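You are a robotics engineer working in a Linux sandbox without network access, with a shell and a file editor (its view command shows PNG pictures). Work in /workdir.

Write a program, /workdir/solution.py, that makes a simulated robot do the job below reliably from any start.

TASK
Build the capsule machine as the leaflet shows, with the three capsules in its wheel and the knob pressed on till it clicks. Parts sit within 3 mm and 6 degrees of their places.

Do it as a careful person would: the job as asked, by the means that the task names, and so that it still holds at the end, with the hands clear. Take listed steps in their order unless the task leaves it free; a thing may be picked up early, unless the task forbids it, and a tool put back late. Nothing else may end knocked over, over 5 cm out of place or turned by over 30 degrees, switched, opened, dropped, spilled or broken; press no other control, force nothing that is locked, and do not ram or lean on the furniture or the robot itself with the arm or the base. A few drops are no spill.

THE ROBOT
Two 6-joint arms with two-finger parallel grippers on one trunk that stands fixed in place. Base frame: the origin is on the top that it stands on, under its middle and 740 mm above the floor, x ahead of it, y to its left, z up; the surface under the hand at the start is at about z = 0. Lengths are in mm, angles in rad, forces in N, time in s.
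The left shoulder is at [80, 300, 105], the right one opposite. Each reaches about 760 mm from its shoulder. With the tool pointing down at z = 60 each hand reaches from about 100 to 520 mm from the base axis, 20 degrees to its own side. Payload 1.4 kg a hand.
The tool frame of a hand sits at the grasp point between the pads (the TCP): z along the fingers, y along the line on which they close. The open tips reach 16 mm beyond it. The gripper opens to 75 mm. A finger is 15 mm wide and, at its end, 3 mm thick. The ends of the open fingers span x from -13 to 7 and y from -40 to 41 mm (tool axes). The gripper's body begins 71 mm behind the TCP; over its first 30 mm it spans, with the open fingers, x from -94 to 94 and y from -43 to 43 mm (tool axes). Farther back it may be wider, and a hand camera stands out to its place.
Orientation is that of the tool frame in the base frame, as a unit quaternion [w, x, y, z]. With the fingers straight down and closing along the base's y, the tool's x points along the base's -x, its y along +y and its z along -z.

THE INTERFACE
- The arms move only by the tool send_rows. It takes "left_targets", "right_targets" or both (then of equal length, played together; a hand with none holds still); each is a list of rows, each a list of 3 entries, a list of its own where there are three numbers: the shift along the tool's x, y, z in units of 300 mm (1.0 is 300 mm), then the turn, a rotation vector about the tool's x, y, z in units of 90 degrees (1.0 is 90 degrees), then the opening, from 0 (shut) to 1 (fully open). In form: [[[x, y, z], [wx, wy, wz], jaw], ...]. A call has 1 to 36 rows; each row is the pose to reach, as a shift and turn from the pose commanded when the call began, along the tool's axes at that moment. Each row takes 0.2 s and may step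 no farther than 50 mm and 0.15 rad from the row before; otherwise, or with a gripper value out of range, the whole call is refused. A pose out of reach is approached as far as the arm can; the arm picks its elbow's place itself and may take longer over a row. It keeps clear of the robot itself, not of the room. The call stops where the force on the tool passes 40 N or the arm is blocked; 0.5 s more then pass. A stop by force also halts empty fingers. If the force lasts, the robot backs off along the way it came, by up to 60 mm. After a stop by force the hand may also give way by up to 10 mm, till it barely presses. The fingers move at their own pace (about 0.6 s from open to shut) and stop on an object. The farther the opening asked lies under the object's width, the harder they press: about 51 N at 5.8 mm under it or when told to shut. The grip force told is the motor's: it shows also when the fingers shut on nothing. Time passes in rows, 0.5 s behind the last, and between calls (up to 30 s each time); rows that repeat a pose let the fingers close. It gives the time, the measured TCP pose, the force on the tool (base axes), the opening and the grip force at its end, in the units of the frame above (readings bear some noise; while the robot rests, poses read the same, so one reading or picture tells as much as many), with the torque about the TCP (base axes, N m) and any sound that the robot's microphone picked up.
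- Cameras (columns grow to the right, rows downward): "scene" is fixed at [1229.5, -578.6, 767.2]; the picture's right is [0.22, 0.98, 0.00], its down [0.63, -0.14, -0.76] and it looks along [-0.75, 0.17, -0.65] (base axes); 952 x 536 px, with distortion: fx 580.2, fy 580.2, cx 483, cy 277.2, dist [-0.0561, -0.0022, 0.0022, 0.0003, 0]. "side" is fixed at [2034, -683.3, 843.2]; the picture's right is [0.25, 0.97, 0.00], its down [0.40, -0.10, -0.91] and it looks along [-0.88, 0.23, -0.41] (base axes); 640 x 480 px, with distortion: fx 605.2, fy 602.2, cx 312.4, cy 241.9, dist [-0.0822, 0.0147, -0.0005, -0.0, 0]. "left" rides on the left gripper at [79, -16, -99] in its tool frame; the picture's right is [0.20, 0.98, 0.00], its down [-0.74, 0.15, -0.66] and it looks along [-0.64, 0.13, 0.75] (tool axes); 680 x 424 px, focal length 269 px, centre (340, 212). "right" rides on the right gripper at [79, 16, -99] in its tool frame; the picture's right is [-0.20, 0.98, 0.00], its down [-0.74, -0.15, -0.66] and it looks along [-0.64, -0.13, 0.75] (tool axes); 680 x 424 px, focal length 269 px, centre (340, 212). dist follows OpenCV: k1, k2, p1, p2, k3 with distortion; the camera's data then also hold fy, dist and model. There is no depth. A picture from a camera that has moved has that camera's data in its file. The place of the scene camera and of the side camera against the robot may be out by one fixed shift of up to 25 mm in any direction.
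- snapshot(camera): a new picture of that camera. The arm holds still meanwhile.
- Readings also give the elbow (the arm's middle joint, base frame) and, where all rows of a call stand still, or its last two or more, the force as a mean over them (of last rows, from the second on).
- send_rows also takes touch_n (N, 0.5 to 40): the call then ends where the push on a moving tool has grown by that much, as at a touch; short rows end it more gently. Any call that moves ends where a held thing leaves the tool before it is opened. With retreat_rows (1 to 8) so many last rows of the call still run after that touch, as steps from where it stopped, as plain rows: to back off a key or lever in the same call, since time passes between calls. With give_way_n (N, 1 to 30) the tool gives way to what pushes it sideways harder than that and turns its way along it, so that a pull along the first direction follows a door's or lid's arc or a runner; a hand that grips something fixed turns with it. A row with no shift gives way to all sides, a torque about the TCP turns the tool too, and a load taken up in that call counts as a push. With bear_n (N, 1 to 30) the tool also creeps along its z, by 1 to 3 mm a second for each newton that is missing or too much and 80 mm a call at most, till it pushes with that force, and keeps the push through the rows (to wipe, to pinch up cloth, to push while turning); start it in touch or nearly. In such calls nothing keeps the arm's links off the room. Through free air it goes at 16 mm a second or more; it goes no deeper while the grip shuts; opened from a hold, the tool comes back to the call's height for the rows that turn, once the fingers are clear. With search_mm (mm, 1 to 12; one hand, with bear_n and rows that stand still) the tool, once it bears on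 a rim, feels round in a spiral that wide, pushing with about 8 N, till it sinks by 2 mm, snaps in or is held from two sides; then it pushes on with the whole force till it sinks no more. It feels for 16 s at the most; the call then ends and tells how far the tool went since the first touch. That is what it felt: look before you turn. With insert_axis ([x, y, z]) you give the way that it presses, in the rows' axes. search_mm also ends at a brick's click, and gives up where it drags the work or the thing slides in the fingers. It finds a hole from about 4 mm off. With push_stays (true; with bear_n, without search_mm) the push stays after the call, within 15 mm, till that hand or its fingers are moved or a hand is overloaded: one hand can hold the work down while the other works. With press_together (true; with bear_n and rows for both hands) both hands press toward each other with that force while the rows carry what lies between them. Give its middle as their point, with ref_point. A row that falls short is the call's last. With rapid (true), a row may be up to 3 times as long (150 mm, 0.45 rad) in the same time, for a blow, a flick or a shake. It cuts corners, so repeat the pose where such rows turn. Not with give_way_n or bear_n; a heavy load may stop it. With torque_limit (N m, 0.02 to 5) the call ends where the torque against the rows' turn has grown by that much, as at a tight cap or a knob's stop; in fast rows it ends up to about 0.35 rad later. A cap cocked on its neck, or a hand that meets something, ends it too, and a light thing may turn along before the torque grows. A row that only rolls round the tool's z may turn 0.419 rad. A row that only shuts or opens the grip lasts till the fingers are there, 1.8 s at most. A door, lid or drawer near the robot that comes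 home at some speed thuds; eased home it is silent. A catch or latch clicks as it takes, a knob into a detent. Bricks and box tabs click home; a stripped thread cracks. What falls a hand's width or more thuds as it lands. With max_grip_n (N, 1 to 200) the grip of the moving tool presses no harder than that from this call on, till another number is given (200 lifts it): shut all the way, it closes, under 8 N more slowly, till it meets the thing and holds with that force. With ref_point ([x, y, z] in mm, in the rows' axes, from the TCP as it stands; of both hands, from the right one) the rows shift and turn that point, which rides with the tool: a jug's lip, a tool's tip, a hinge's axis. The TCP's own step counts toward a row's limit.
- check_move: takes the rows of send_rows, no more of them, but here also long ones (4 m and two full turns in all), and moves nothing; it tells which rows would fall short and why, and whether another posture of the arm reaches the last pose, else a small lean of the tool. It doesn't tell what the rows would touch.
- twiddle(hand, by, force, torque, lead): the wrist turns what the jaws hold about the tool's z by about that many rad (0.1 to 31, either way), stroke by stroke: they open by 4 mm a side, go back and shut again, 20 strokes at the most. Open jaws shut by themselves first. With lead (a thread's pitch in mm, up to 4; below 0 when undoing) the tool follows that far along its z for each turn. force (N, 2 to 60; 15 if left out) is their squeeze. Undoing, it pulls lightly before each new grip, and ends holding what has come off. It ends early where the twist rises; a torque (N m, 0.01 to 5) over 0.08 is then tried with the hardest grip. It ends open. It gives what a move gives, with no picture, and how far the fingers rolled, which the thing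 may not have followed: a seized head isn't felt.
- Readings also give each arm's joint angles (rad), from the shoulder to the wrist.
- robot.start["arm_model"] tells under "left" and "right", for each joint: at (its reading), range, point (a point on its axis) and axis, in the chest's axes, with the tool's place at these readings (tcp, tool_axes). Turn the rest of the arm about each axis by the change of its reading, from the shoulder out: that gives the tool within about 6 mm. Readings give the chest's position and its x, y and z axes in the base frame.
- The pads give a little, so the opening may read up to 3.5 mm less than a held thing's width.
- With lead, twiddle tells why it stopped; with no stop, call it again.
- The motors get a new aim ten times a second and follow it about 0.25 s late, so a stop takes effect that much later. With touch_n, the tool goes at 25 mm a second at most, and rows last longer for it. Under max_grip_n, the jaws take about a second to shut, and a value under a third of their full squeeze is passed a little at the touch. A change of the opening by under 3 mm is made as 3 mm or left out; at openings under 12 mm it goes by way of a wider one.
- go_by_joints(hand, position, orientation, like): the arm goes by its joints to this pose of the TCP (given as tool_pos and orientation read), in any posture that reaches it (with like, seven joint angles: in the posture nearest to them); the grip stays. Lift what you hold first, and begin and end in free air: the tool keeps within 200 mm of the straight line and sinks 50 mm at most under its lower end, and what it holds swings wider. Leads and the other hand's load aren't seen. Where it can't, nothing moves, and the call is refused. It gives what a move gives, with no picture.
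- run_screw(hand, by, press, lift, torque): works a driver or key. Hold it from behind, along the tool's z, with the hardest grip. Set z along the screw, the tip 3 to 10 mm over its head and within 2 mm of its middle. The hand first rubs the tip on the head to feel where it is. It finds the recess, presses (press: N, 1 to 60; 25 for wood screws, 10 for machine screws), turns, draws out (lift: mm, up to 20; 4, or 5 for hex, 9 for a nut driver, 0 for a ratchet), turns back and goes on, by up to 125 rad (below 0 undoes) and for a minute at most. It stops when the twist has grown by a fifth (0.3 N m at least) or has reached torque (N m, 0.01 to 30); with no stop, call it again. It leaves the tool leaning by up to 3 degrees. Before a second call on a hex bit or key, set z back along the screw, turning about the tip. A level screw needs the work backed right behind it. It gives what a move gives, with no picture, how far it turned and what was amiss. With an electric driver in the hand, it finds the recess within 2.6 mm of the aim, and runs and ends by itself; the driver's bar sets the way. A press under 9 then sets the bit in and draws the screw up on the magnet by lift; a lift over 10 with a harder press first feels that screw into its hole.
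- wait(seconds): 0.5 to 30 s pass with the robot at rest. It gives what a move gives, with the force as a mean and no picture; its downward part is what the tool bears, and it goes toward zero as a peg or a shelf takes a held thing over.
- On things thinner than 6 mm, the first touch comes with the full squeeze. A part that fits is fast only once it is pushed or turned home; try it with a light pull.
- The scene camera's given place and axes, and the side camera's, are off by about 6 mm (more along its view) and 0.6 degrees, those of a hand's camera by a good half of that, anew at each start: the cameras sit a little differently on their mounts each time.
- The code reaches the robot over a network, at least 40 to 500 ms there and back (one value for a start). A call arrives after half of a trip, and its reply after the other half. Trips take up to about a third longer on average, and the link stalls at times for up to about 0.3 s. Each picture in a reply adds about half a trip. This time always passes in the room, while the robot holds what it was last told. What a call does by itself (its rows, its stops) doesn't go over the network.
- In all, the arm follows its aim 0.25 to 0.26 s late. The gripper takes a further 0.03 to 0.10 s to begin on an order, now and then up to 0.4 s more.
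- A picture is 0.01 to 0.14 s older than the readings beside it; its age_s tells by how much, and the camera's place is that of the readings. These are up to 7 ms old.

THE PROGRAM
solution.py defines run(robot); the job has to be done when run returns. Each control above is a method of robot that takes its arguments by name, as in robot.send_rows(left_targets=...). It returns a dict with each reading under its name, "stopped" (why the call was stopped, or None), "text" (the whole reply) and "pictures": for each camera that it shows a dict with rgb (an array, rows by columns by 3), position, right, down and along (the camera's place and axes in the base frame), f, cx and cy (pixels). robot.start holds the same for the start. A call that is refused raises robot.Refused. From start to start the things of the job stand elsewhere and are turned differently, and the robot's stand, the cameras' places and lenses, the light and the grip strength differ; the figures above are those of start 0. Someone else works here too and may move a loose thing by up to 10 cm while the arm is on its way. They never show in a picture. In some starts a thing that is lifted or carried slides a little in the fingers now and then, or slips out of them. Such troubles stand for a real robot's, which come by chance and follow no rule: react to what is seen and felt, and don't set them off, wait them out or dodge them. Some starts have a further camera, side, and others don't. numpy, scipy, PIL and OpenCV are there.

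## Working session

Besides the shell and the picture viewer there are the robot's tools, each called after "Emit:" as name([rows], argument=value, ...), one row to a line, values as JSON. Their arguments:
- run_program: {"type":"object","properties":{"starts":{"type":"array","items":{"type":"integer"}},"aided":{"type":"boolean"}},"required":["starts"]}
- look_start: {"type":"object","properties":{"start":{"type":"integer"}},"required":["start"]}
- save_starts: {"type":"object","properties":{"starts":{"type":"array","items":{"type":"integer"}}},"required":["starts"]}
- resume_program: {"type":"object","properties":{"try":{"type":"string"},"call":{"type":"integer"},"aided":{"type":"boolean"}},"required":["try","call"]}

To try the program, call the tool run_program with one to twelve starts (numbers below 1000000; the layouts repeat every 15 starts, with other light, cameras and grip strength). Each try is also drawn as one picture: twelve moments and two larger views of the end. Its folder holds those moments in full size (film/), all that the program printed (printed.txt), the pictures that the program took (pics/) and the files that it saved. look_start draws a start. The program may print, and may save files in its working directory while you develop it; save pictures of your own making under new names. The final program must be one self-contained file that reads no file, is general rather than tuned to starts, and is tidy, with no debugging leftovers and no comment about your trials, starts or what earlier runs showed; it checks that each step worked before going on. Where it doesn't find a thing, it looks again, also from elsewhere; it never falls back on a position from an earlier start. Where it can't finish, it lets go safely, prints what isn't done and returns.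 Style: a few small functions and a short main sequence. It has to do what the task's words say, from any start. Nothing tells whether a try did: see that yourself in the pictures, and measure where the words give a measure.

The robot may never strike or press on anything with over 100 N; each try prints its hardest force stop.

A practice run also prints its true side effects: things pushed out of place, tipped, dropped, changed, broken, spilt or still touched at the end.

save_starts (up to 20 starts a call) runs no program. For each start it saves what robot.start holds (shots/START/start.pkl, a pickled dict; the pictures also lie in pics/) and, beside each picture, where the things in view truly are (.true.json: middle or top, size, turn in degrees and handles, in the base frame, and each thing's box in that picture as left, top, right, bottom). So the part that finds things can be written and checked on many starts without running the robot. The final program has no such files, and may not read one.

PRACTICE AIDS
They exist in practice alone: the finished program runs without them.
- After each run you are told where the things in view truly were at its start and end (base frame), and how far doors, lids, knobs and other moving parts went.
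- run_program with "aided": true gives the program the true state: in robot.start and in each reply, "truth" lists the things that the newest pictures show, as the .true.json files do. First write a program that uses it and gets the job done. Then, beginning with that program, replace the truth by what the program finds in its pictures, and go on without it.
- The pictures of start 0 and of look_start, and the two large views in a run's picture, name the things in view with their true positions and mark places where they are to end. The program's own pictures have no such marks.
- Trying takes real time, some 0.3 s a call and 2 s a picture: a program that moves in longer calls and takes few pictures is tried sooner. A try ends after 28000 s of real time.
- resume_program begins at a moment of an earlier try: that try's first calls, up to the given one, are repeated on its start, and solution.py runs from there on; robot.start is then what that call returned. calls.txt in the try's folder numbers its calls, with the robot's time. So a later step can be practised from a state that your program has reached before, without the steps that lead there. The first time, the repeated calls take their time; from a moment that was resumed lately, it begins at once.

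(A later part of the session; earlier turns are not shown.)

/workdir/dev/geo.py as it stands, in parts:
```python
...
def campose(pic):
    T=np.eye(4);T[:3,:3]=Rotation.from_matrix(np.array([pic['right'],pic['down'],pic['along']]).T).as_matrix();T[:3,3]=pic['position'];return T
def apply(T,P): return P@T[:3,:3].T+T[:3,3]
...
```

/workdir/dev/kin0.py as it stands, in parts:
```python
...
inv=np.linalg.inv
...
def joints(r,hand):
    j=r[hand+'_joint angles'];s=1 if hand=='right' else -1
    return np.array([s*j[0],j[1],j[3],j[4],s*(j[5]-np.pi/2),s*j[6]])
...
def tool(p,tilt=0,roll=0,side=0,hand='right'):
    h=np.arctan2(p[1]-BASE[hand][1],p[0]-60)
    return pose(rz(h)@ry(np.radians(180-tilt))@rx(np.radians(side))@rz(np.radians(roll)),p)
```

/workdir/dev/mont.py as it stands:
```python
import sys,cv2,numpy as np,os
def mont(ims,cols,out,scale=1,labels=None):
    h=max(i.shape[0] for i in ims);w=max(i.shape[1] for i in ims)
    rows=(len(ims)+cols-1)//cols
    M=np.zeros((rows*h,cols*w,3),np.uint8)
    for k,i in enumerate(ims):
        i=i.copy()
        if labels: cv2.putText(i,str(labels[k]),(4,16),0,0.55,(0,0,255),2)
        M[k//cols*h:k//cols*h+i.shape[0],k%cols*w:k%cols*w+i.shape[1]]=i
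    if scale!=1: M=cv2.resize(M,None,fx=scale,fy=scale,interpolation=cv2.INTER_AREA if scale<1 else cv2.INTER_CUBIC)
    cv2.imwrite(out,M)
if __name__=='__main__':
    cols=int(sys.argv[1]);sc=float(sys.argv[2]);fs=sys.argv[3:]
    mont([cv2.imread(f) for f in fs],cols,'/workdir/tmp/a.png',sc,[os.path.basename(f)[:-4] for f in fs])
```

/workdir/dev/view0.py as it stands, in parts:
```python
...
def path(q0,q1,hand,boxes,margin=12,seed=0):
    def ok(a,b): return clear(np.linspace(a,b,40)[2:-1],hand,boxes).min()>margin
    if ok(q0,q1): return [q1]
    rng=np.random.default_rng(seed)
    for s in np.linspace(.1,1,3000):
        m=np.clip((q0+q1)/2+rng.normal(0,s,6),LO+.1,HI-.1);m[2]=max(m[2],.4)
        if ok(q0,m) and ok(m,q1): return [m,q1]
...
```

View /workdir/tmp/a.png

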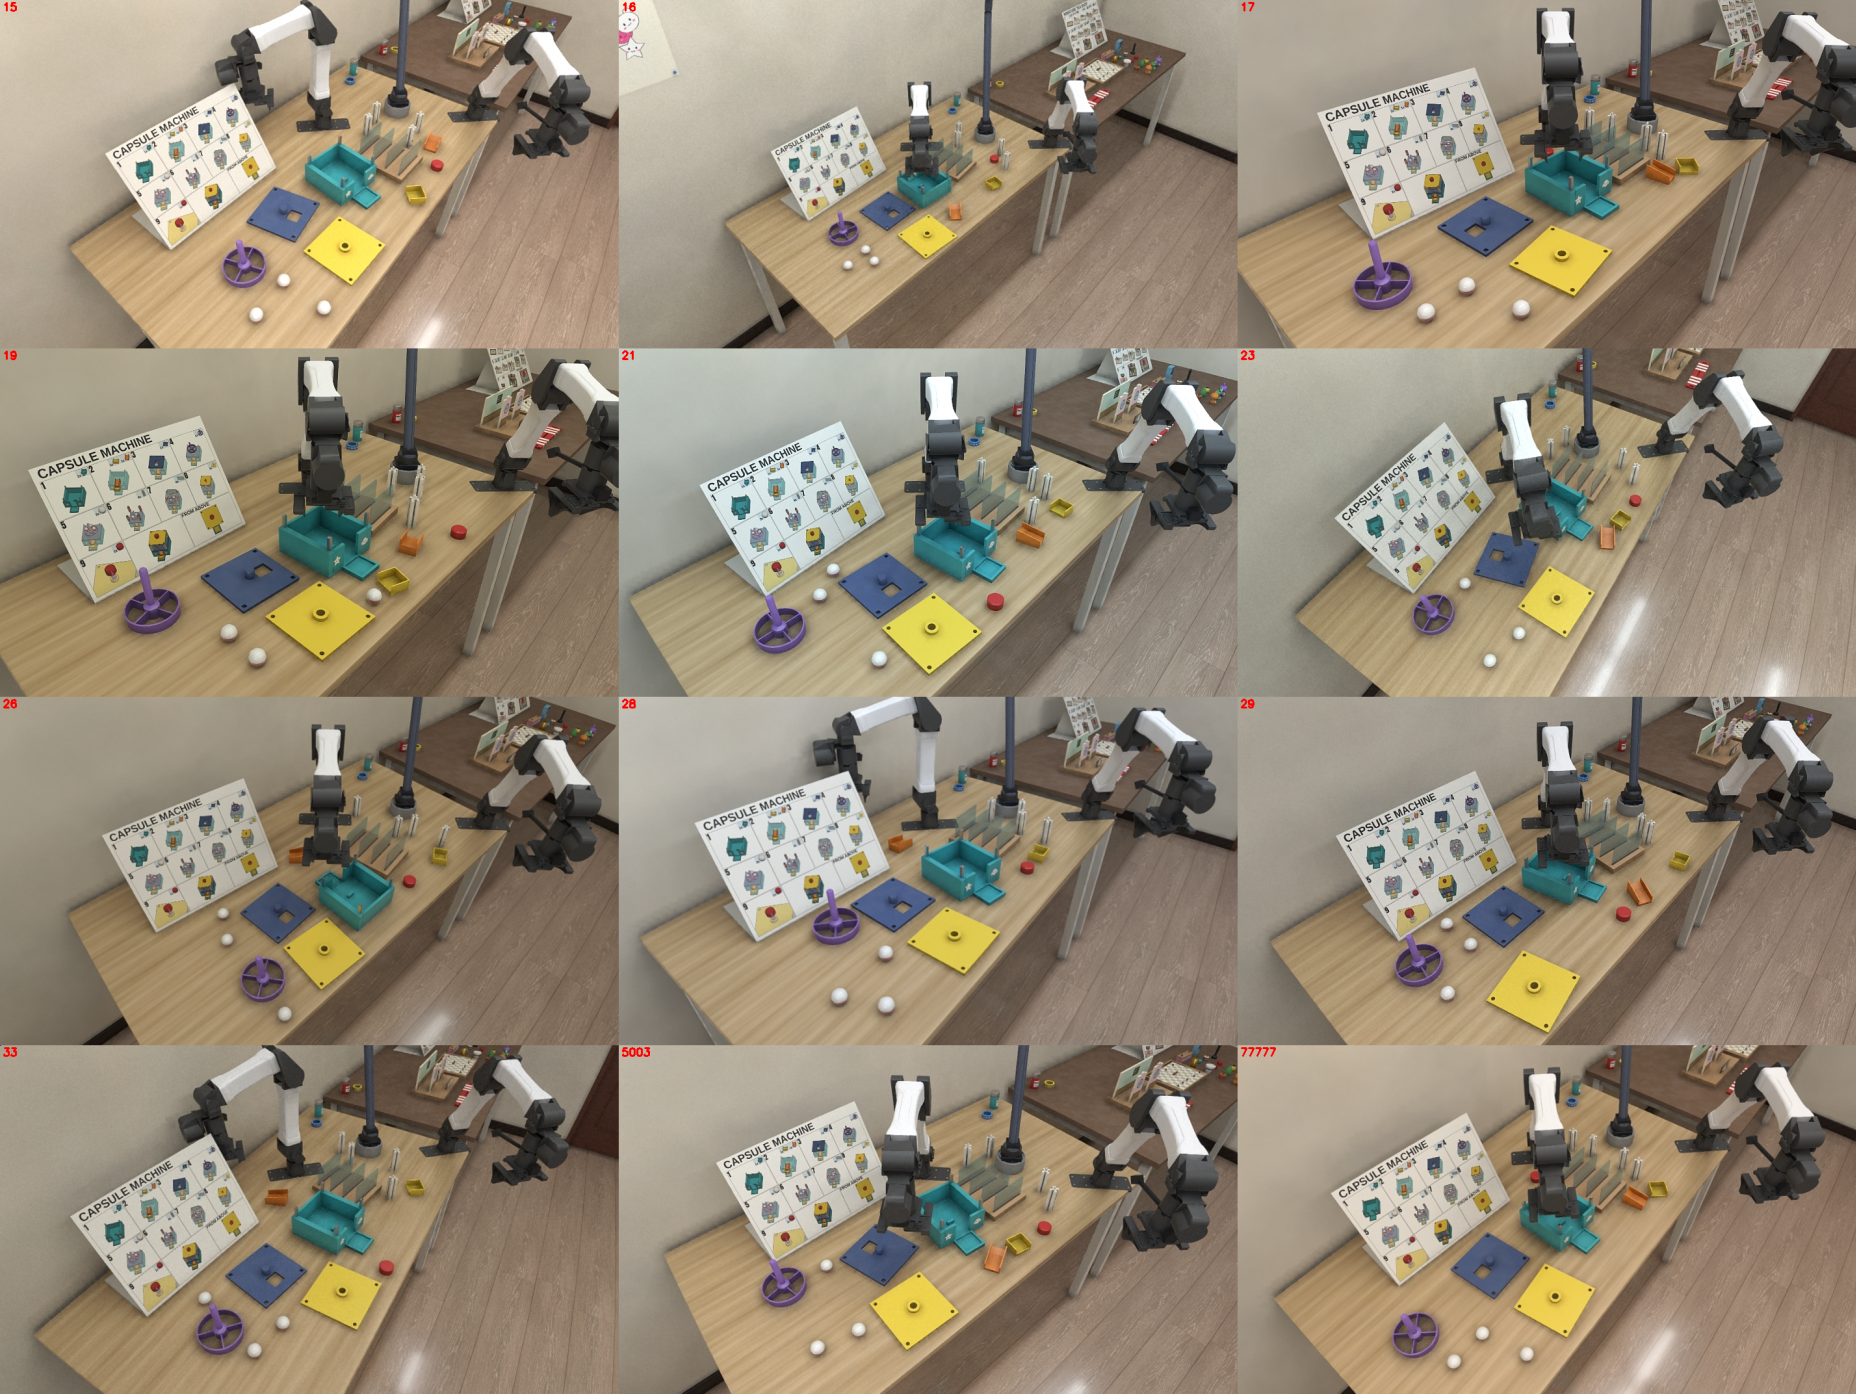

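```bash
mkdir -p /workdir/dev/src; cd /workdir/dev/src
cat > a_math.py <<'E'
"""Builds the capsule machine of the leaflet.

Every part has a shape model that is fitted to the edges in the pictures. One Kalman filter joins
these fits and learns the errors of the arms and cameras. The right arm does the work and the left
one holds its camera beside it. Lengths are in mm, angles in rad, forces in N.
"""
import itertools

import cv2
import numpy as np
from numpy.linalg import inv, norm
from scipy.spatial import ConvexHull
from scipy.spatial.transform import Rotation

cv2.setNumThreads(1)
RANDOM = np.random.default_rng(0)
X, Y, Z = np.eye(3)
DEG = np.pi / 180
QUARTERS = np.arange(4) * np.pi / 2
CORNERS = [(-1, -1), (1, -1), (1, 1), (-1, 1)]


class Trouble(Exception):
    """A step did not go as planned."""


# ---------------------------------------------------------------- rigid motions

def pose(shift=(0, 0, 0), turn=(0, 0, 0)):
    """4 x 4 poses from shifts and rotation vectors, one or many."""
    shift, turn = np.asarray(shift, float), np.asarray(turn, float)
    T = np.zeros(np.broadcast_shapes(shift.shape, turn.shape)[:-1] + (4, 4))
    T[..., :3, :3] = Rotation.from_rotvec(turn.reshape(-1, 3)).as_matrix().reshape(turn.shape + (3,))
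    T[..., :3, 3] = shift
    T[..., 3, 3] = 1
    return T


def about(axis, angle, shift=(0, 0, 0)):
    return pose(shift, np.multiply.outer(angle, axis))


def up(height):
    return pose(np.multiply.outer(height, Z))


def twist(T):
    """Shift and rotation vector of poses, as rows of six."""
    turn = Rotation.from_matrix(T[..., :3, :3].reshape(-1, 3, 3)).as_rotvec()
    return np.concatenate([T[..., :3, 3], turn.reshape(T.shape[:-2] + (3,))], -1)


def untwist(v):
    return pose(v[..., :3], v[..., 3:])


def adjoint(T):
    A = np.zeros((6, 6))
    A[:3, :3] = A[3:, 3:] = T[:3, :3]
    A[:3, 3:] = np.cross(T[:3, 3], T[:3, :3].T).T
    return A


def carry(T, points):
    return points @ np.swapaxes(T[..., :3, :3], -1, -2) + T[..., None, :3, 3]


def unit(v):
    return v / np.maximum(norm(v, axis=-1, keepdims=True), 1e-9)


def spread(shift, turn):
    """Standard deviations of a twist."""
    return np.r_[np.broadcast_to(shift, 3), np.broadcast_to(turn, 3) * DEG]


def mesh(*axes):
    return np.stack(np.meshgrid(*axes, indexing='ij'), -1).reshape(-1, len(axes)).astype(float)
E
cat > b_shapes.py <<'E'


# ---------------------------------------------------------------- shapes

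def box(x0, x1, y0, y1, z0, z1):
    return mesh((x0, x1), (y0, y1), (z0, z1))


def lathe(profile, x=0, y=0, sides=24):
    angles = np.arange(sides) * 2 * np.pi / sides
    return np.array([[x + r * np.cos(a), y + r * np.sin(a), z] for r, z in profile for a in angles])


def square(profile, x=0, y=0):
    return np.array([[x + a * r, y + b * r, z] for r, z in profile for a, b in CORNERS], float)


def prism(x0, x1, outline):
    return np.array([[x, y, z] for x in (x0, x1) for y, z in outline], float)


class Solid:
    """A convex piece of one colour, less its convex cuts."""

    def __init__(self, colour, corners, *cuts):
        self.colour, self.corners = colour, corners
        self.hulls = [ConvexHull(points) for points in (corners, *cuts)]
        self.planes = [h.equations[np.unique(h.equations.round(4) + 0.0, axis=0, return_index=True)[1]]
                       for h in self.hulls]
        self.middle, self.half = (corners.min(0) + corners.max(0)) / 2, np.ptp(corners, axis=0) / 2
        self.round = len(corners) > 30

    def edges(self):
        """Rows of point, direction, both face normals and length, along all edges."""
        for hull in self.hulls:
            normals = hull.equations[:, :3]
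            for face, k in np.ndindex(len(normals), 3):
                other = hull.neighbors[face, k]
                if other > face and normals[face] @ normals[other] < 0.99995:
                    a, b = hull.points[np.delete(hull.simplices[face], k)]
                    n = max(1, int(norm(b - a) / 1.5))
                    rest = np.r_[unit(b - a), normals[face], normals[other], norm(b - a) / n]
                    yield np.c_[a + np.outer(np.arange(n) + 0.5, b - a) / n, np.tile(rest, (n, 1))]

    def cast(self, origin, rays):
        """Distance along each ray to the surface, and the normal there."""
        spans, rows = [], np.arange(len(rays))
        for planes in self.planes:
            slope = rays @ planes[:, :3].T + 1e-9
            t = -(planes[:, :3] @ origin + planes[:, 3]) / slope
            enter, leave = np.where(slope < 0, t, -1e9), np.where(slope < 0, 1e9, t)
            i, j = enter.argmax(1), leave.argmin(1)
            spans.append((enter[rows, i], leave[rows, j], planes[i, :3], planes[j, :3]))
        near, far, normal, _ = spans[0]
        for enter, leave, _, inner in spans[1:]:
            cut = (enter <= near) & (near < leave)
            near[cut], normal[cut] = leave[cut], -inner[cut]
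        return np.where((0 < near) & (near < far), near, np.inf), normal

    def distance(self, points):
        d = np.abs(points - self.middle.astype(np.float32))
        height = d[:, 2] - self.half[2]
        if self.round:
            side = np.hypot(d[:, 0], d[:, 1]) - self.half[0]
        else:
            x, y = d[:, 0] - self.half[0], d[:, 1] - self.half[1]
            side = np.where((x > 0) & (y > 0), np.hypot(x, y), np.maximum(x, y))
        return np.where((side > 0) & (height > 0), np.hypot(side, height), np.maximum(side, height))


class Shape:
    def __init__(self, *solids, obstacle=None):
        self.solids = [Solid(*solid) for solid in solids]
        self.blocks = [Solid(None, corners) for corners in obstacle] if obstacle else self.solids
        self.edges = np.vstack([rows for solid in self.solids for rows in solid.edges()])
        self.bounds = Solid(None, box(*np.ravel([[min(s.corners[:, k].min() for s in self.solids),
                                                  max(s.corners[:, k].max() for s in self.solids)]
                                                 for k in range(3)])))
        self.colour = self.solids[0].colour
        self.height = self.bounds.corners[:, 2].max()
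        self.radius = norm(self.bounds.half)


PEG, WALL_TOP, PEG_TOP, FLOOR_TOP, TRAY_TOP = 68, 69.5, 108, 7, 4
DECK_TOP = WALL_TOP + 6
POST_TOP = DECK_TOP + 84
SLOTS = (-75, -25, 25, 75)


def housing_shape():
    walls = [box(s * 79, s * 63.5, -79, 79, 0, WALL_TOP) for s in (-1, 1)]
    walls += [box(s * 79, s * 26.4, -79, -71.3, 0, WALL_TOP) for s in (-1, 1)]
    walls += [box(-79, 79, 71.1, 79, 0, WALL_TOP), box(-79, 79, -79, 79, 0, FLOOR_TOP)]
    pegs = [square([(4, WALL_TOP), (4, 102.4), (1.5, PEG_TOP)], a * PEG, b * PEG) for a, b in CORNERS]
    tray = ('teal', box(-34, 34, -139, -79, 0, 10.3), box(-28, 28, -133, -81.3, TRAY_TOP, 10.31))
    return Shape(*[('teal', w) for w in walls], tray, *[(None, p) for p in pegs])


def plate_holes(outline, thickness):
    return [outline([(4.7, -1), (4.7, thickness + 0.01)], a * PEG, b * PEG) for a, b in CORNERS]


def post_shape():
    corner = np.array([[x, y, z] for gap, z in ((2.4, 0), (2.4, 81.3), (3.6, 84))
                       for x in (gap, 11) for y in (gap, 11)])
    pin = lathe([(3.5, 84), (3.5, 91.4), (1.9, 94)], sides=16)
    return Shape(*[('white', carry(about(Z, a), corner)) for a in QUARTERS],
                 (None, square([(6.3, 0), (6.3, 84)])), ('white', pin),
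                 obstacle=[square([(11, 0), (11, 84)]), pin])


def wheel_shape():
    rim = (lathe([(55.3, 0), (55.3, 21)], sides=40), lathe([(52, -1), (52, 21.01)], sides=40))
    spokes = [carry(about(Z, a + np.pi / 4), box(-53, 53, -1.7, 1.7, 0, 21)) for a in QUARTERS[:2]]
    hub, shaft = lathe([(16, 0), (16, 25)]), lathe([(7.9, 25), (7.9, 115), (5.7, 118)])
    return Shape(('purple', *rim), *[('purple', s) for s in (*spokes, hub, shaft)],
                 obstacle=[rim[0], hub, shaft])


def ramp_shape():
    sides = [prism(s * 22, s * 19.2, [(-34, 0), (-34, 25.4), (34, 39.5), (34, 0)]) for s in (-1, 1)]
    floor = [prism(-22, 22, [(y, 0), (y, z), (-13, 15.5), (-13, 0)]) for y, z in ((-34, 7.4), (34, 23.3))]
    return Shape(*[('orange', s) for s in sides + floor])


def cup_shape():
    walls = [box(s * 27, s * 24.2, -24, 24, 0, 28) for s in (-1, 1)]
    walls += [box(-27, 27, -24, -21.2, 0, 28), box(-27, 27, 21.2, 24, 0, 9), box(-27, 27, -24, 24, 0, 2.5)]
    return Shape(*[('yellow', w) for w in walls])


def ball(first, last):
    return lathe([(16 * np.sin(a), 14.5 - 16 * np.cos(a)) for a in np.linspace(first, last, 7)])


def finger_shape(side):
    levels = [(6.5, -5.2, 14.5, 3.1), (9.8, -24.4, -12.4, 4.9), (14.1, -52.1, -58.2, 19.7), (14, -94, -68, 19.7)]
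    return Shape(*[('dark', np.array([[x, side * y, z] for x0, x1, z, t in levels[i:i + 2]
                                      for x in (x0, x1) for y in (0, t)])) for i in range(3)])


def leaflet_shape():
    face = prism(-215, 215, [(0, 0), (LEAF_BACK, LEAF_TOP), (LEAF_BACK + 1, LEAF_TOP - 0.5), (1, 0)])
    steps = [box(-218, 218, LEAF_BACK * k / 8, LEAF_BACK * (2 - k / 8), 0, LEAF_TOP * (k + 1) / 8) for k in range(8)]
    return Shape(('white', face), obstacle=steps)


LEAF_BACK, LEAF_TOP = 100, 280
SHAPES = dict(
    housing=housing_shape(), cup=cup_shape(), ramp=ramp_shape(), wheel=wheel_shape(), post=post_shape(),
    deck=Shape(('blue', box(-79, 79, -79, 79, 0, 6), box(-18.8, 18.8, -52.4, -15.5, -1, 6.01), *plate_holes(square, 6)),
               ('blue', lathe([(11.7, 6), (11.7, 25.5), (11, 28)]))),
    lid=Shape(('yellow', box(-79, 79, -79, 79, 0, 7), lathe([(8.9, -1), (8.9, 7.01)]), *plate_holes(lathe, 7)),
              ('yellow', lathe([(15.8, 7), (15.8, 17)]), lathe([(8.9, 6), (8.9, 17.01)]))),
    knob=Shape(('red', lathe([(19.2, 0), (19.2, 20)]))),
    capsule=Shape(('white', ball(np.pi / 2, 3)), (None, ball(0.43, np.pi / 2))),
    pane=Shape(('glass', box(-61, 61, -1.5, 1.5, 0, 83))),
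    rack=Shape(('board', box(-75, 75, -92, 92, 0, 18), *[box(-62.5, 62.5, y - 2.5, y + 2.5, 10, 18.01) for y in SLOTS])),
    leaflet=leaflet_shape(),
    palm=Shape(('dark', box(-94, 14, -58, 58, -100, -67))))
FINGERS = [finger_shape(1), finger_shape(-1)]
E
cat > c_belief.py <<'E'


# ---------------------------------------------------------------- what is known, and how well

class Belief:
    """The joint covariance of the errors of all frames."""

    def __init__(self):
        self.cov, self.frames = np.zeros((0, 0)), []

    def enrol(self, frame, size):
        n = len(self.cov)
        self.cov = np.pad(self.cov, (0, size))
        self.frames.append(frame)
        return slice(n, n + size)

    def doubt(self, a, b):
        """Covariance of the pose of b as seen from a, in the axes of b."""
        H = b.jacobian_from(a)
        return H @ self.cov @ H.T

    def observe(self, a, b, seen, information, pull):
        """Take in that b lies at `seen` from a; `pull` is the gradient that is left at that pose."""
        soften = inv(np.eye(6) + information @ np.diag(spread(0.25, 0.15) ** 2))
        information, pull, moved = soften @ information, soften @ pull, np.zeros(len(self.cov))
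        for _ in range(2):
            H = b.jacobian_from(a)
            gain = self.cov @ H.T @ inv(np.eye(6) + information @ H @ self.cov @ H.T)
            step = gain @ (information @ (twist(inv(b.seen_from(a)) @ seen) + H @ moved) + pull) - moved
            for frame in self.frames:
                frame.correct(step[frame.slot])
            moved += step
        self.cov -= gain @ information @ (H @ self.cov)
        self.cov = (self.cov + self.cov.T) / 2


class Frame:
    """An uncertain pose, relative to a parent frame or to the table."""

    def __init__(self, belief, parent=None, local=np.eye(4), sigma=np.zeros(6)):
        self.belief, self.slot = belief, belief.enrol(self, len(sigma))
        self.put(parent, local, sigma)

    def put(self, parent, local, sigma):
        self.parent, self.local = parent, local
        self.belief.cov[self.slot] = self.belief.cov[:, self.slot] = 0
        self.loosen(sigma)

    def loosen(self, sigma):
        self.belief.cov[self.slot, self.slot] += np.diag(sigma ** 2)

    def attach(self, parent):
        """Change the parent, keeping the pose and all that is known about it."""
        H, cov = self.jacobian_from(parent), self.belief.cov
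        self.parent, self.local = parent, self.seen_from(parent)
        cov[self.slot] = H @ cov
        cov[:, self.slot] = cov @ H.T

    def correct(self, step):
        self.local = self.local @ untwist(step)

    @property
    def world(self):
        return self.parent.world @ self.local if self.parent else self.local

    def seen_from(self, other):
        return inv(other.world) @ self.world if other else self.world

    def basis(self):
        return np.eye(6)

    def jacobian_from(self, other):
        J = np.zeros((6, len(self.belief.cov)))
        if self.parent:
            J = adjoint(inv(self.local)) @ self.parent.jacobian_from(None)
        J[:, self.slot] += self.basis()
        return J - adjoint(other.seen_from(self)) @ other.jacobian_from(None) if other else J


class Body(Frame):
    def __init__(self, belief, kind, shape=None):
        super().__init__(belief)
        self.kind, self.shape = kind, shape or SHAPES[kind]
        self.known = False
        self.goal = None

    def rest(self, T, shift, turn):
        """Take the body to stand on the table near T."""
        self.put(None, T, spread([shift, shift, 0], [0, 0, turn]))
        self.known = True
E
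cat > d_arm.py <<'E'


# ---------------------------------------------------------------- the arms

LOW = np.array([-2.583, -1.536, 0.30, -1.536, -1.536, -2.059])
HIGH = np.array([2.583, 2.059, 3.054, 1.536, 1.536, 2.059])
JOINT_AXES = np.array([Z, Y, Y, Y, X, Z])
JOINT_SHIFTS = np.array([(0, 0, 0), (20, 0, 0), (0, 0, 264), (-60, 0, 245), (0, 0, 74), (0, 0, 0)])
TO_TCP = pose((44, 0, 166.2))
MASSES = [(1.24, (0, 0, 132)), (0.85, (-30, 0, 122)), (0.46, (0, 0, 37)), (0.35, (0, 0, 10)), (0.6, (5, 0, 65))]
STIFFNESS = np.array([80, 80, 80, 10, 10, 10]) * 1000.0
JOINT_DOUBT = np.array([[1.7] * 6, [0, 0.15, 0.15, 1, 1, 1], [0.2, 0.15, 0.15, 0.3, 0.3, 0.4]]) * DEG
EYES = dict(right=(79.8, 14.8, -99), left=(78.5, -15.9, -98.5))


def chain(q):
    """Poses of the six links and of the TCP, from the foot of the arm."""
    links = [pose(JOINT_SHIFTS[j], q[..., j, None] * JOINT_AXES[j]) for j in range(6)] + [TO_TCP]
    return np.stack(list(itertools.accumulate(links, np.matmul)), -3)


def chain_angles(T):
    """Joint angles that bring the TCP to T; out of reach, the elbow comes out below its range."""
    wrist = T[..., :3, 3] - T[..., :3, :3] @ TO_TCP[:3, 3]
    heading = np.arctan2(wrist[..., 1], wrist[..., 0])
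    M = about(Z, -heading) @ T
    pitch = (np.arctan2(M[..., 0, 2], M[..., 2, 2]) + 1) % (2 * np.pi) - 1
    out = np.hypot(wrist[..., 0], wrist[..., 1]) - 20 - 74 * np.sin(pitch)
    rise = wrist[..., 2] - 74 * np.cos(pitch)
    fore = np.hypot(60, 245)
    bend = np.arccos(np.clip((out ** 2 + rise ** 2 - 264 ** 2 - fore ** 2) / (2 * 264 * fore), -1, 1))
    shoulder = np.arctan2(out, rise) - np.arctan2(fore * np.sin(bend), 264 + fore * np.cos(bend))
    elbow = bend + np.arctan2(60, 245)
    return np.stack([heading, shoulder, elbow, pitch - shoulder - elbow,
                     -np.arcsin(np.clip(M[..., 1, 2], -1, 1)), np.arctan2(M[..., 1, 0], M[..., 1, 1])], -1)


def joint_torques(links, point, force):
    """Torques (N mm) that a force at a point puts on the joints."""
    axes = np.einsum('...jik,jk->...ji', links[..., :6, :3, :3], JOINT_AXES)
    return (np.cross(point[..., None, :] - links[..., :6, :3, 3], force) * axes).sum(-1)


def weight_torques(q):
    """Torques (N m) of the arm's own weight."""
    links, total = chain(q), 0
    for j, (mass, middle) in enumerate(MASSES, 1):
        point = links[..., j, :3, :] @ np.r_[middle, 1]
        total = total + joint_torques(links, point, -9.81e-3 * mass * Z) * (np.arange(6) <= j)
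    return total


def slack(q):
    """How far the joints are from the ends of their ranges."""
    return np.minimum(q - LOW, HIGH - q).min(-1)


def balls(a, b, radius, count):
    return np.c_[np.linspace(a, b, count), np.full(count, radius)]


LINK_BALLS = [
    balls((0, 0, -60), (10, 0, 0), 45, 2),
    np.vstack([balls((0, 0, 50), (0, 0, 210), 36, 5), balls((0, -15, 264), (0, 15, 264), 42, 2)]),
    np.vstack([balls((-55, 0, 35), (-60, 0, 200), 34, 5), balls((-60, -12, 245), (-60, 12, 245), 38, 2)]),
    np.vstack([balls((-85, 0, 74), (-50, 0, 74), 35, 2), balls((-45, 0, 30), (-45, 0, 30), 36, 1)]),
    balls((0, 0, -5), (0, 0, 40), 37, 2)]
PALM_BALLS = np.vstack([np.c_[mesh(np.linspace(-82, 2, 5), (-32, -11, 11, 32), [-85]), np.full(20, 17)],
                        balls((-10, 0, -132), (60, 11, -108), 9, 6), balls((81, 15, -102), (81, 15, -102), 17, 1)])
FINGER_BALLS = np.vstack([balls((x0 - t, t, z), (x1 + t, t, z), t, n) for x0, x1, z, t, n in (
    (6.5, -6, 14, 1.6, 3), (7.5, -11, 6, 2, 3), (9, -17, -2, 2.5, 4), (10, -25, -12, 3, 4), (11, -32, -23, 4.5, 4),
    (12, -40, -35, 6.5, 4), (14, -52, -50, 9, 4), (15, -94, -70, 10, 6))])


class Arm(Frame):
    """The flange as the joints place it. Its state is the error of the joints' readings: a fixed part,
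    a part that grows with the load, and a part that changes as the joints move."""

    def __init__(self, belief, hand):
        self.hand, self.side = hand, 1 if hand == 'right' else -1
        self.home = pose((60, -300 * self.side, 105))
        self.foot = Frame(belief, None, self.home, spread([7, 7, 3], 0.5))
        super().__init__(belief, self.foot, sigma=JOINT_DOUBT.ravel())
        self.tool = Frame(belief, self, sigma=spread(3, 1))
        self.eye = Frame(belief, self.tool)
        self.fingers = [Body(belief, 'finger', shape) for shape in FINGERS]
        self.errors, self.q, self.held = np.zeros((3, 6)), np.zeros(6), None
        self.command, self.way, self.sag, self.jaw = None, np.zeros(6), np.zeros((2, 6)), 75

    def read(self, reply):
        angles, s = reply[self.hand + '_joint angles'], self.side
        q = np.array([s * angles[0], angles[1], angles[3], angles[4], s * (angles[5] - np.pi / 2), s * angles[6]])
        self.forget(np.exp(-np.abs(q - self.q) / 0.25 - norm(q - self.q) / 1.5))
        self.q, self.load = q, weight_torques(q)
        self.opening = reply[self.hand + '_opening']
        self.correct(np.zeros(18))
        for finger, side in zip(self.fingers, (1, -1)):
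            finger.parent, finger.local = self.tool, pose(side * self.opening / 2 * Y)

    def forget(self, keep):
        rows, cov = slice(self.slot.stop - 6, self.slot.stop), self.belief.cov
        self.errors[2] *= keep
        cov[rows] *= np.reshape(keep, (-1, 1))
        cov[:, rows] *= keep
        cov[rows, rows] += np.diag((1 - keep ** 2) * JOINT_DOUBT[2] ** 2)

    def error(self, load):
        return self.errors[0] + self.errors[1] * load + self.errors[2]

    def correct(self, step):
        self.errors += step.reshape(3, 6)
        self.link_poses = chain(self.q + self.error(self.load))
        self.local = self.link_poses[6]

    def basis(self):
        links = inv(self.local) @ self.link_poses[:6]
        axes = np.einsum('jik,jk->ji', links[:, :3, :3], JOINT_AXES)
        J = np.c_[np.cross(links[:, :3, 3], axes), axes].T
        return np.c_[J, J * self.load, J]

    def links(self, q):
        """Where the links and the tool truly are at these readings."""
        links = self.foot.local @ chain(q + self.error(weight_torques(q)))
        links[..., 6, :, :] = links[..., 6, :, :] @ self.tool.local
        return links

    def solve(self, T):
        """The readings at which the tool truly is at T."""
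        q = chain_angles(inv(self.foot.local) @ T @ inv(self.tool.local))
        return np.where(q[..., 2:3] > 0.25, q - self.error(weight_torques(q - self.errors[0])), -9)

    def outline(self, q, opening=None):
        """Balls (centres, radii) that cover the arm at these readings; the hand's come last."""
        finger = FINGER_BALLS + [0, (self.jaw if opening is None else opening) / 2, 0, 0]
        hand = np.vstack([PALM_BALLS * [1, self.side, 1, 1], finger, finger * [1, -1, 1, 1]])
        links, sets = self.links(q), LINK_BALLS + [hand]
        centres = [carry(links[..., j, :, :], part[:, :3]) for j, part in zip((0, 1, 2, 3, 4, 6), sets)]
        return np.concatenate(centres, -2), np.vstack(sets)[:, 3]
E
cat > e_vision.py <<'E'


# ---------------------------------------------------------------- pictures

WOOD = np.array([0.14, -0.27])
HUES = dict(teal=(180, 24, 0.22), blue=(122, 25, 0.15), purple=(72, 24, 0.2), yellow=(-84, 12, 0.55),
            orange=(-52, 13, 0.46), red=(-12, 22, 0.42))
TINTS = dict(board=(0.27, -0.24, 0.09), glass=(0.02, -0.17, 0.09))


def soft_step(value):
    return np.clip(value + 0.5, 0, 1)


def likeness(tone, colour):
    """How much tones (log red/green, log blue/green, brightness) look like a colour, from 0 to 1."""
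    a, b, bright = np.moveaxis(tone, -1, 0)
    strength = np.hypot(a, b)
    if colour == 'white':
        return soft_step((0.19 - strength) / 0.08) * soft_step((bright - 0.65) / 0.25)
    if colour == 'dark':
        return soft_step((0.2 - strength) / 0.1) * soft_step((0.65 - bright) / 0.15)
    if colour in TINTS:
        a0, b0, width = TINTS[colour]
        return soft_step((width - np.hypot(a - a0, (b - b0) * 0.7)) / 0.05)
    hue, width, least = HUES[colour]
    off = np.abs((np.arctan2(b, a) / DEG - hue + 180) % 360 - 180)
    return soft_step((width - off) / 8) * soft_step((strength - least) / (0.3 * least))


def sample(image, pixels):
    flat = pixels.reshape(-1, 2).astype(np.float32)
    padded = np.pad(flat, ((0, -len(flat) % 1000 or 1000), (0, 0))).reshape(-1, 1000, 2)
    values = cv2.remap(image, padded, None, cv2.INTER_LINEAR, borderMode=cv2.BORDER_REPLICATE)
    return values.reshape(-1, *image.shape[2:])[:len(flat)].reshape(pixels.shape[:-1] + image.shape[2:])


def camera_pose(picture):
    axes = np.array([picture['right'], picture['down'], picture['along']]).T
    return pose(picture['position'], Rotation.from_matrix(axes).as_rotvec())


class View:
    """A picture, the frame it was taken from, and the parts of the robot that stood in it."""

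    def __init__(self, picture, frame, arms):
        self.frame, self.dist = frame, picture.get('dist')
        self.focal = np.array([picture['f'], picture.get('fy', picture['f'])])
        self.centre = np.array([picture['cx'], picture['cy']]) - 0.5
        self.size = np.array(picture['rgb'].shape[1::-1])
        rgb = picture['rgb'].astype(np.float32)
        log = np.log(cv2.GaussianBlur(rgb, (0, 0), 0.8) + 8)
        self.tone = np.dstack([log[..., 0] - log[..., 1], log[..., 2] - log[..., 1], np.exp(log.mean(2)) - 8])
        wood = self.tone[::4, ::4].reshape(-1, 3)
        wood = wood[(np.abs(wood[:, :2] - WOOD) < [0.1, 0.11]).all(1)]
        level = np.median(wood, 0) if len(wood) > 500 else np.r_[WOOD, 135]
        self.tone -= np.r_[level[:2] - WOOD, 0].astype(np.float32)
        self.tone[..., 2] /= level[2]
        mix = np.array([[1 / 3, 1 / 3, 1 / 3], [1.2, -1.2, 0], [0, -1.2, 1.2]], np.float32)
        self.contrast = cv2.transform(cv2.GaussianBlur(rgb, (0, 0), 0.6), mix)
        self.hands, self.balls = [], []
        for arm in arms:
            self.hands += [(f.shape, f.seen_from(frame)) for f in arm.fingers]
            self.hands.append((SHAPES['palm'], arm.tool.seen_from(frame)))
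            centres, radii = arm.outline(arm.q)
            centres = carry(inv(frame.world), centres)
            own = norm(arm.eye.seen_from(frame)[:3, 3]) < 10
            count = sum(map(len, LINK_BALLS)) + (0 if own else len(PALM_BALLS))
            self.balls.append(np.c_[centres, radii + 2][:count])
        self.balls = np.vstack(self.balls)

    def project(self, points):
        p = points[..., :2] / np.maximum(points[..., 2:], 1e-3)
        if self.dist is not None:
            k1, k2, p1, p2, k3 = self.dist
            r2 = np.minimum((p * p).sum(-1, keepdims=True), 1.5)
            p = p * (1 + r2 * (k1 + r2 * (k2 + r2 * k3)) + 2 * p @ [[p2], [p1]]) + r2 * [p2, p1]
        return p * self.focal + self.centre

    def shows(self, points):
        pixels = self.project(points)
        return (points[..., 2] > 20) & ((pixels > 3) & (pixels < self.size - 4)).all(-1)

    def cast(self, rays, scene):
        """Depth, normal and colour of the first opaque thing along each ray."""
        along = rays @ self.balls[:, :3].T
        inside = self.balls[:, 3] ** 2 - (self.balls[:, :3] ** 2).sum(1) + along ** 2
        depth = np.where((inside > 0) & (along > 0), along - np.sqrt(np.abs(inside)), np.inf).min(1)
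        normal, colour = np.zeros_like(rays), np.full(len(rays), None)
        for shape, T in scene:
            origin, local = -T[:3, 3] @ T[:3, :3], rays @ T[:3, :3]
            if shape.colour == 'glass' or not len(rays_near(origin, local, shape.bounds)):
                continue
            for solid in shape.solids:
                k = rays_near(origin, local, solid)
                if len(k):
                    t, n = solid.cast(origin, local[k])
                    first = t < depth[k]
                    depth[k[first]], normal[k[first]] = t[first], n[first] @ T[:3, :3].T
                    colour[k[first]] = solid.colour
        return depth, normal, colour

    def outline(self, targets, others, count=500):
        """Visible edge points of the targets, with their normals in the picture and the colours on both sides."""
        rows = []
        for shape, T in targets:
            e = shape.edges
            pitch = max(norm(T[:3, 3]), 100) / self.focal[0] * 2.5
            e = e[np.arange(len(e)) * 0.618034 % 1 < e[:, 12] / pitch]
            points, turned = carry(T, e[:, :3]), e[:, 3:12].reshape(-1, 3, 3) @ T[:3, :3].T
            facing = np.einsum('nij,nj->ni', turned, unit(points))
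            crease = (e[:, 6:9] * e[:, 9:12]).sum(1) < 0.87
            keep = self.shows(points) & (np.abs(facing[:, 0]) < 0.96) & (crease | (facing[:, 1] * facing[:, 2] < 0))
            rows.append(np.c_[points, turned[:, 0], np.full(len(e), shape.colour == 'glass')][keep])
        rows = np.vstack(rows)
        rows = rows[np.arange(len(rows)) * 0.414214 % 1 < count / max(len(rows), 1)]
        points, glass = rows[:, :3], rows[:, 6] > 0
        normals = unit(self.project(points + 0.1 * rows[:, 3:6]) - self.project(points))[:, ::-1] * [1, -1]
        aside = np.c_[normals, np.zeros(len(points))] * 1.2 / self.focal[0] * points[:, 2:]
        hits = self.cast(unit(np.vstack([points, points - aside, points + aside])), targets + others)
        depth, normal, colour = (np.reshape(h, (3, len(points)) + h.shape[1:]) for h in hits)
        beyond = np.minimum(depth, 1e5) - norm(points, axis=1)
        touch = 8 * points[:, 2] / self.focal[0] + 1
        real = (colour[1] != colour[2]) | ((normal[1] * normal[2]).sum(1) < 0.85) | (np.ptp(beyond[1:], axis=0) > 2 * touch)
        keep = (beyond[0] > -0.4) & (beyond[1:].min(0) > -touch) & (glass | real & (beyond[1:].min(0) < touch))
        return points[keep], normals[keep], np.where(glass, None, colour[1:]).T[keep]

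    def edge_profiles(self, points, normals, colours, reach):
        """Along each normal, in half pixels: the strength and the exact place of the edges there."""
        t = np.arange(-2 * reach - 4, 2 * reach + 5, dtype=np.float32) / 2
        line = self.project(points)[:, None] + normals[:, None] * t[:, None]
        rows = [sample(self.contrast, line + k * normals[:, None, ::-1] * [1, -1]) for k in (-1.2, 0, 1.2)]
        across = norm(np.gradient(sum(rows) / 3, axis=1), axis=2) * 2
        sideways = norm(rows[2] - rows[0], axis=2) / 2.4
        strength = np.maximum(across - 1, 0) / (across + 5) * across ** 2 / (across ** 2 + 2 * sideways ** 2 + 0.1)
        tone = sample(self.tone, line)
        for colour in set(colours.ravel()) - {None, 'board'}:
            k = np.nonzero((colours == colour).any(1))[0]
            like = likeness(tone[k], colour)
            for side, shift in enumerate((3, -3)):
                beside = np.roll(like, shift, 1)
                strength[k] *= np.where((colours[k, side] == colour)[:, None], 0.1 + 0.9 * beside, 1 - 0.7 * beside)
        before, after = np.roll(across, 1, 1), np.roll(across, -1, 1)
        strength *= (across >= before) & (across > after) & (np.abs(t) <= reach)
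        place = t + np.clip(0.25 * (before - after) / np.minimum(before - 2 * across + after, -1e-6), -0.25, 0.25)
        return strength.astype(np.float32), place.astype(np.float32)


def rays_near(origin, rays, solid):
    to = solid.middle - origin
    return np.nonzero(to @ to - (rays @ to) ** 2 < solid.half @ solid.half + 0.1)[0]


class Match:
    """Fits a rigid group of shapes to the edges of a view, from a pose and its covariance."""
    STRAY = 0.1

    def __init__(self, view, group, others, T, doubt):
        self.view, self.group, self.others, self.start = view, group, others, T
        values, vectors = np.linalg.eigh(doubt * 1.5 + np.diag(spread(0.1, 0.05) ** 2))
        self.root = vectors * np.sqrt(np.abs(values))
        self.guess, self.quality, self.count, self.score = np.zeros(6), 0, 0, -np.inf
        for wide in (True, False):
            if not self.linearise(wide):
                return
            self.search() if wide else self.settle()

    def linearise(self, wide):
        view = self.view
        self.pose = T = self.start @ untwist(self.root @ self.guess)
        points, normals, colours = view.outline([(s, T @ L) for s, L in self.group], self.others, 350 if wide else 700)
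        self.count = len(points)
        if self.count < 12:
            return False
        pixels = view.project(points)
        slope = np.stack([((view.project(points + 0.01 * a) - pixels) * normals).sum(1) * 100 for a in T[:3, :3].T], 1)
        self.slopes = np.c_[slope, np.cross(carry(inv(T), points), slope)]
        self.J = self.slopes @ self.root
        self.blur = np.quantile(norm(self.J, axis=1), 0.8)
        self.reach = int(np.clip(2.5 * self.blur + 3, 4, 60)) if wide else 5
        self.strength, self.place = view.edge_profiles(points, normals, colours, self.reach)
        self.weight = min(1, 60 / self.count)
        return True

    def attraction(self, guesses, width):
        """For each guess and edge point: how well an edge agrees, and how far off it lies."""
        kernel = np.exp(-0.5 * (np.arange(-int(6 * width), int(6 * width) + 1) / 2 / width) ** 2)[None]
        shift = (guesses - self.guess) @ self.J.T
        cell = np.clip(np.rint(2 * shift).astype(int) + 2 * self.reach + 4, 0, 4 * self.reach + 8)
        mass, moment = (cv2.filter2D(m, -1, kernel, borderType=cv2.BORDER_CONSTANT)[np.arange(self.count), cell]
                        for m in (self.strength, self.strength * self.place))
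        mass = np.maximum(mass, 1e-4)
        return mass, moment / mass - shift

    def scores(self, guesses, width):
        mass = np.minimum(self.attraction(guesses, width)[0], 1)
        return self.weight * np.log1p(mass / self.STRAY).sum(1) - 0.5 * (guesses ** 2).sum(1)

    def improve(self, guesses, width):
        mass, off = self.attraction(guesses, width)
        weights = mass / (mass + 3 * self.STRAY) * self.weight / (0.6 * width) ** 2
        normal = (self.J.T * weights[:, None]) @ self.J + np.eye(6)
        return guesses + np.linalg.solve(normal, ((weights * off) @ self.J - guesses)[..., None])[..., 0]

    def search(self):
        width = np.clip(0.25 * self.blur, 1.2, 6)
        guesses = RANDOM.normal(size=(int(np.clip(150 * self.blur, 100, 1500)), 6))
        guesses[0] = 0
        guesses = guesses[np.argsort(-self.scores(guesses, width))[:int(np.clip(6 * self.blur, 6, 40))]]
        for w in np.geomspace(width, 1, 8):
            guesses = self.improve(guesses, w)
        self.guess = guesses[self.scores(guesses, 1).argmax()]

    def settle(self):
        guess = self.guess[None]
        for width in (1.5, 1.2, 1, 0.8, 0.7, 0.7):
            guess = self.improve(guess, width)
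        (mass,), (off,) = self.attraction(guess, 0.7)
        weights = mass / (mass + 3 * self.STRAY) * self.weight / 0.5 ** 2
        self.pose = self.start @ untwist(self.root @ guess[0])
        self.information = (self.slopes.T * weights) @ self.slopes
        self.pull = self.slopes.T @ (weights * off)
        self.quality = np.mean(mass / (mass + self.STRAY))
        self.surprise = norm(guess)
        self.score = self.quality - 0.004 * self.surprise ** 2
E
cd /workdir; cat > dev/lib.py <<'E'
import glob,os,pickle,json,sys,time
os.environ.setdefault('OPENBLAS_NUM_THREADS','1')
for _f in sorted(glob.glob('/workdir/dev/src/*.py')): exec(compile(open(_f).read(),_f,'exec'))
sys.path.insert(0,'/workdir/dev')
from mont import mont
np.set_printoptions(precision=2,suppress=True,linewidth=170)
NAME={'machine housing':'housing','capsule ramp':'ramp','catch cup':'cup','deck plate':'deck','dosing wheel':'wheel','prize capsule':'capsule','grooved post':'post','window pane':'pane'}
def truthparts(tr):
    P=[]
    for t in tr:
        n=NAME.get(t['name'],t['name']);T=about(Z,t['yaw']*DEG,[*t['centre'][:2],t['foot_top_z'][0]])
        if n=='housing': T=T@pose((0,30,0))
        P.append([n,T])
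    return P
def overlay(rgb,view,scene,sc=2,only=None):
    im=cv2.resize((255*(rgb[...,::-1]/255.)**.8).astype(np.uint8),None,fx=sc,fy=sc,interpolation=cv2.INTER_CUBIC)
    for i,b in enumerate(scene):
        if only is not None and i not in only: continue
        p,_,_=view.outline([b],scene[:i]+scene[i+1:],1500)
        for x,y in (view.project(p)+.5)*sc-.5: cv2.circle(im,(int(round(x)),int(round(y))),1 if sc>=2 else 0,(255,0,255) if b[0].colour not in('purple','red') else (0,255,0),-1)
    return im
E
time python dev/lib.py
```

```text
real	0m1.848s
user	0m0.931s
sys	0m0.142s
```

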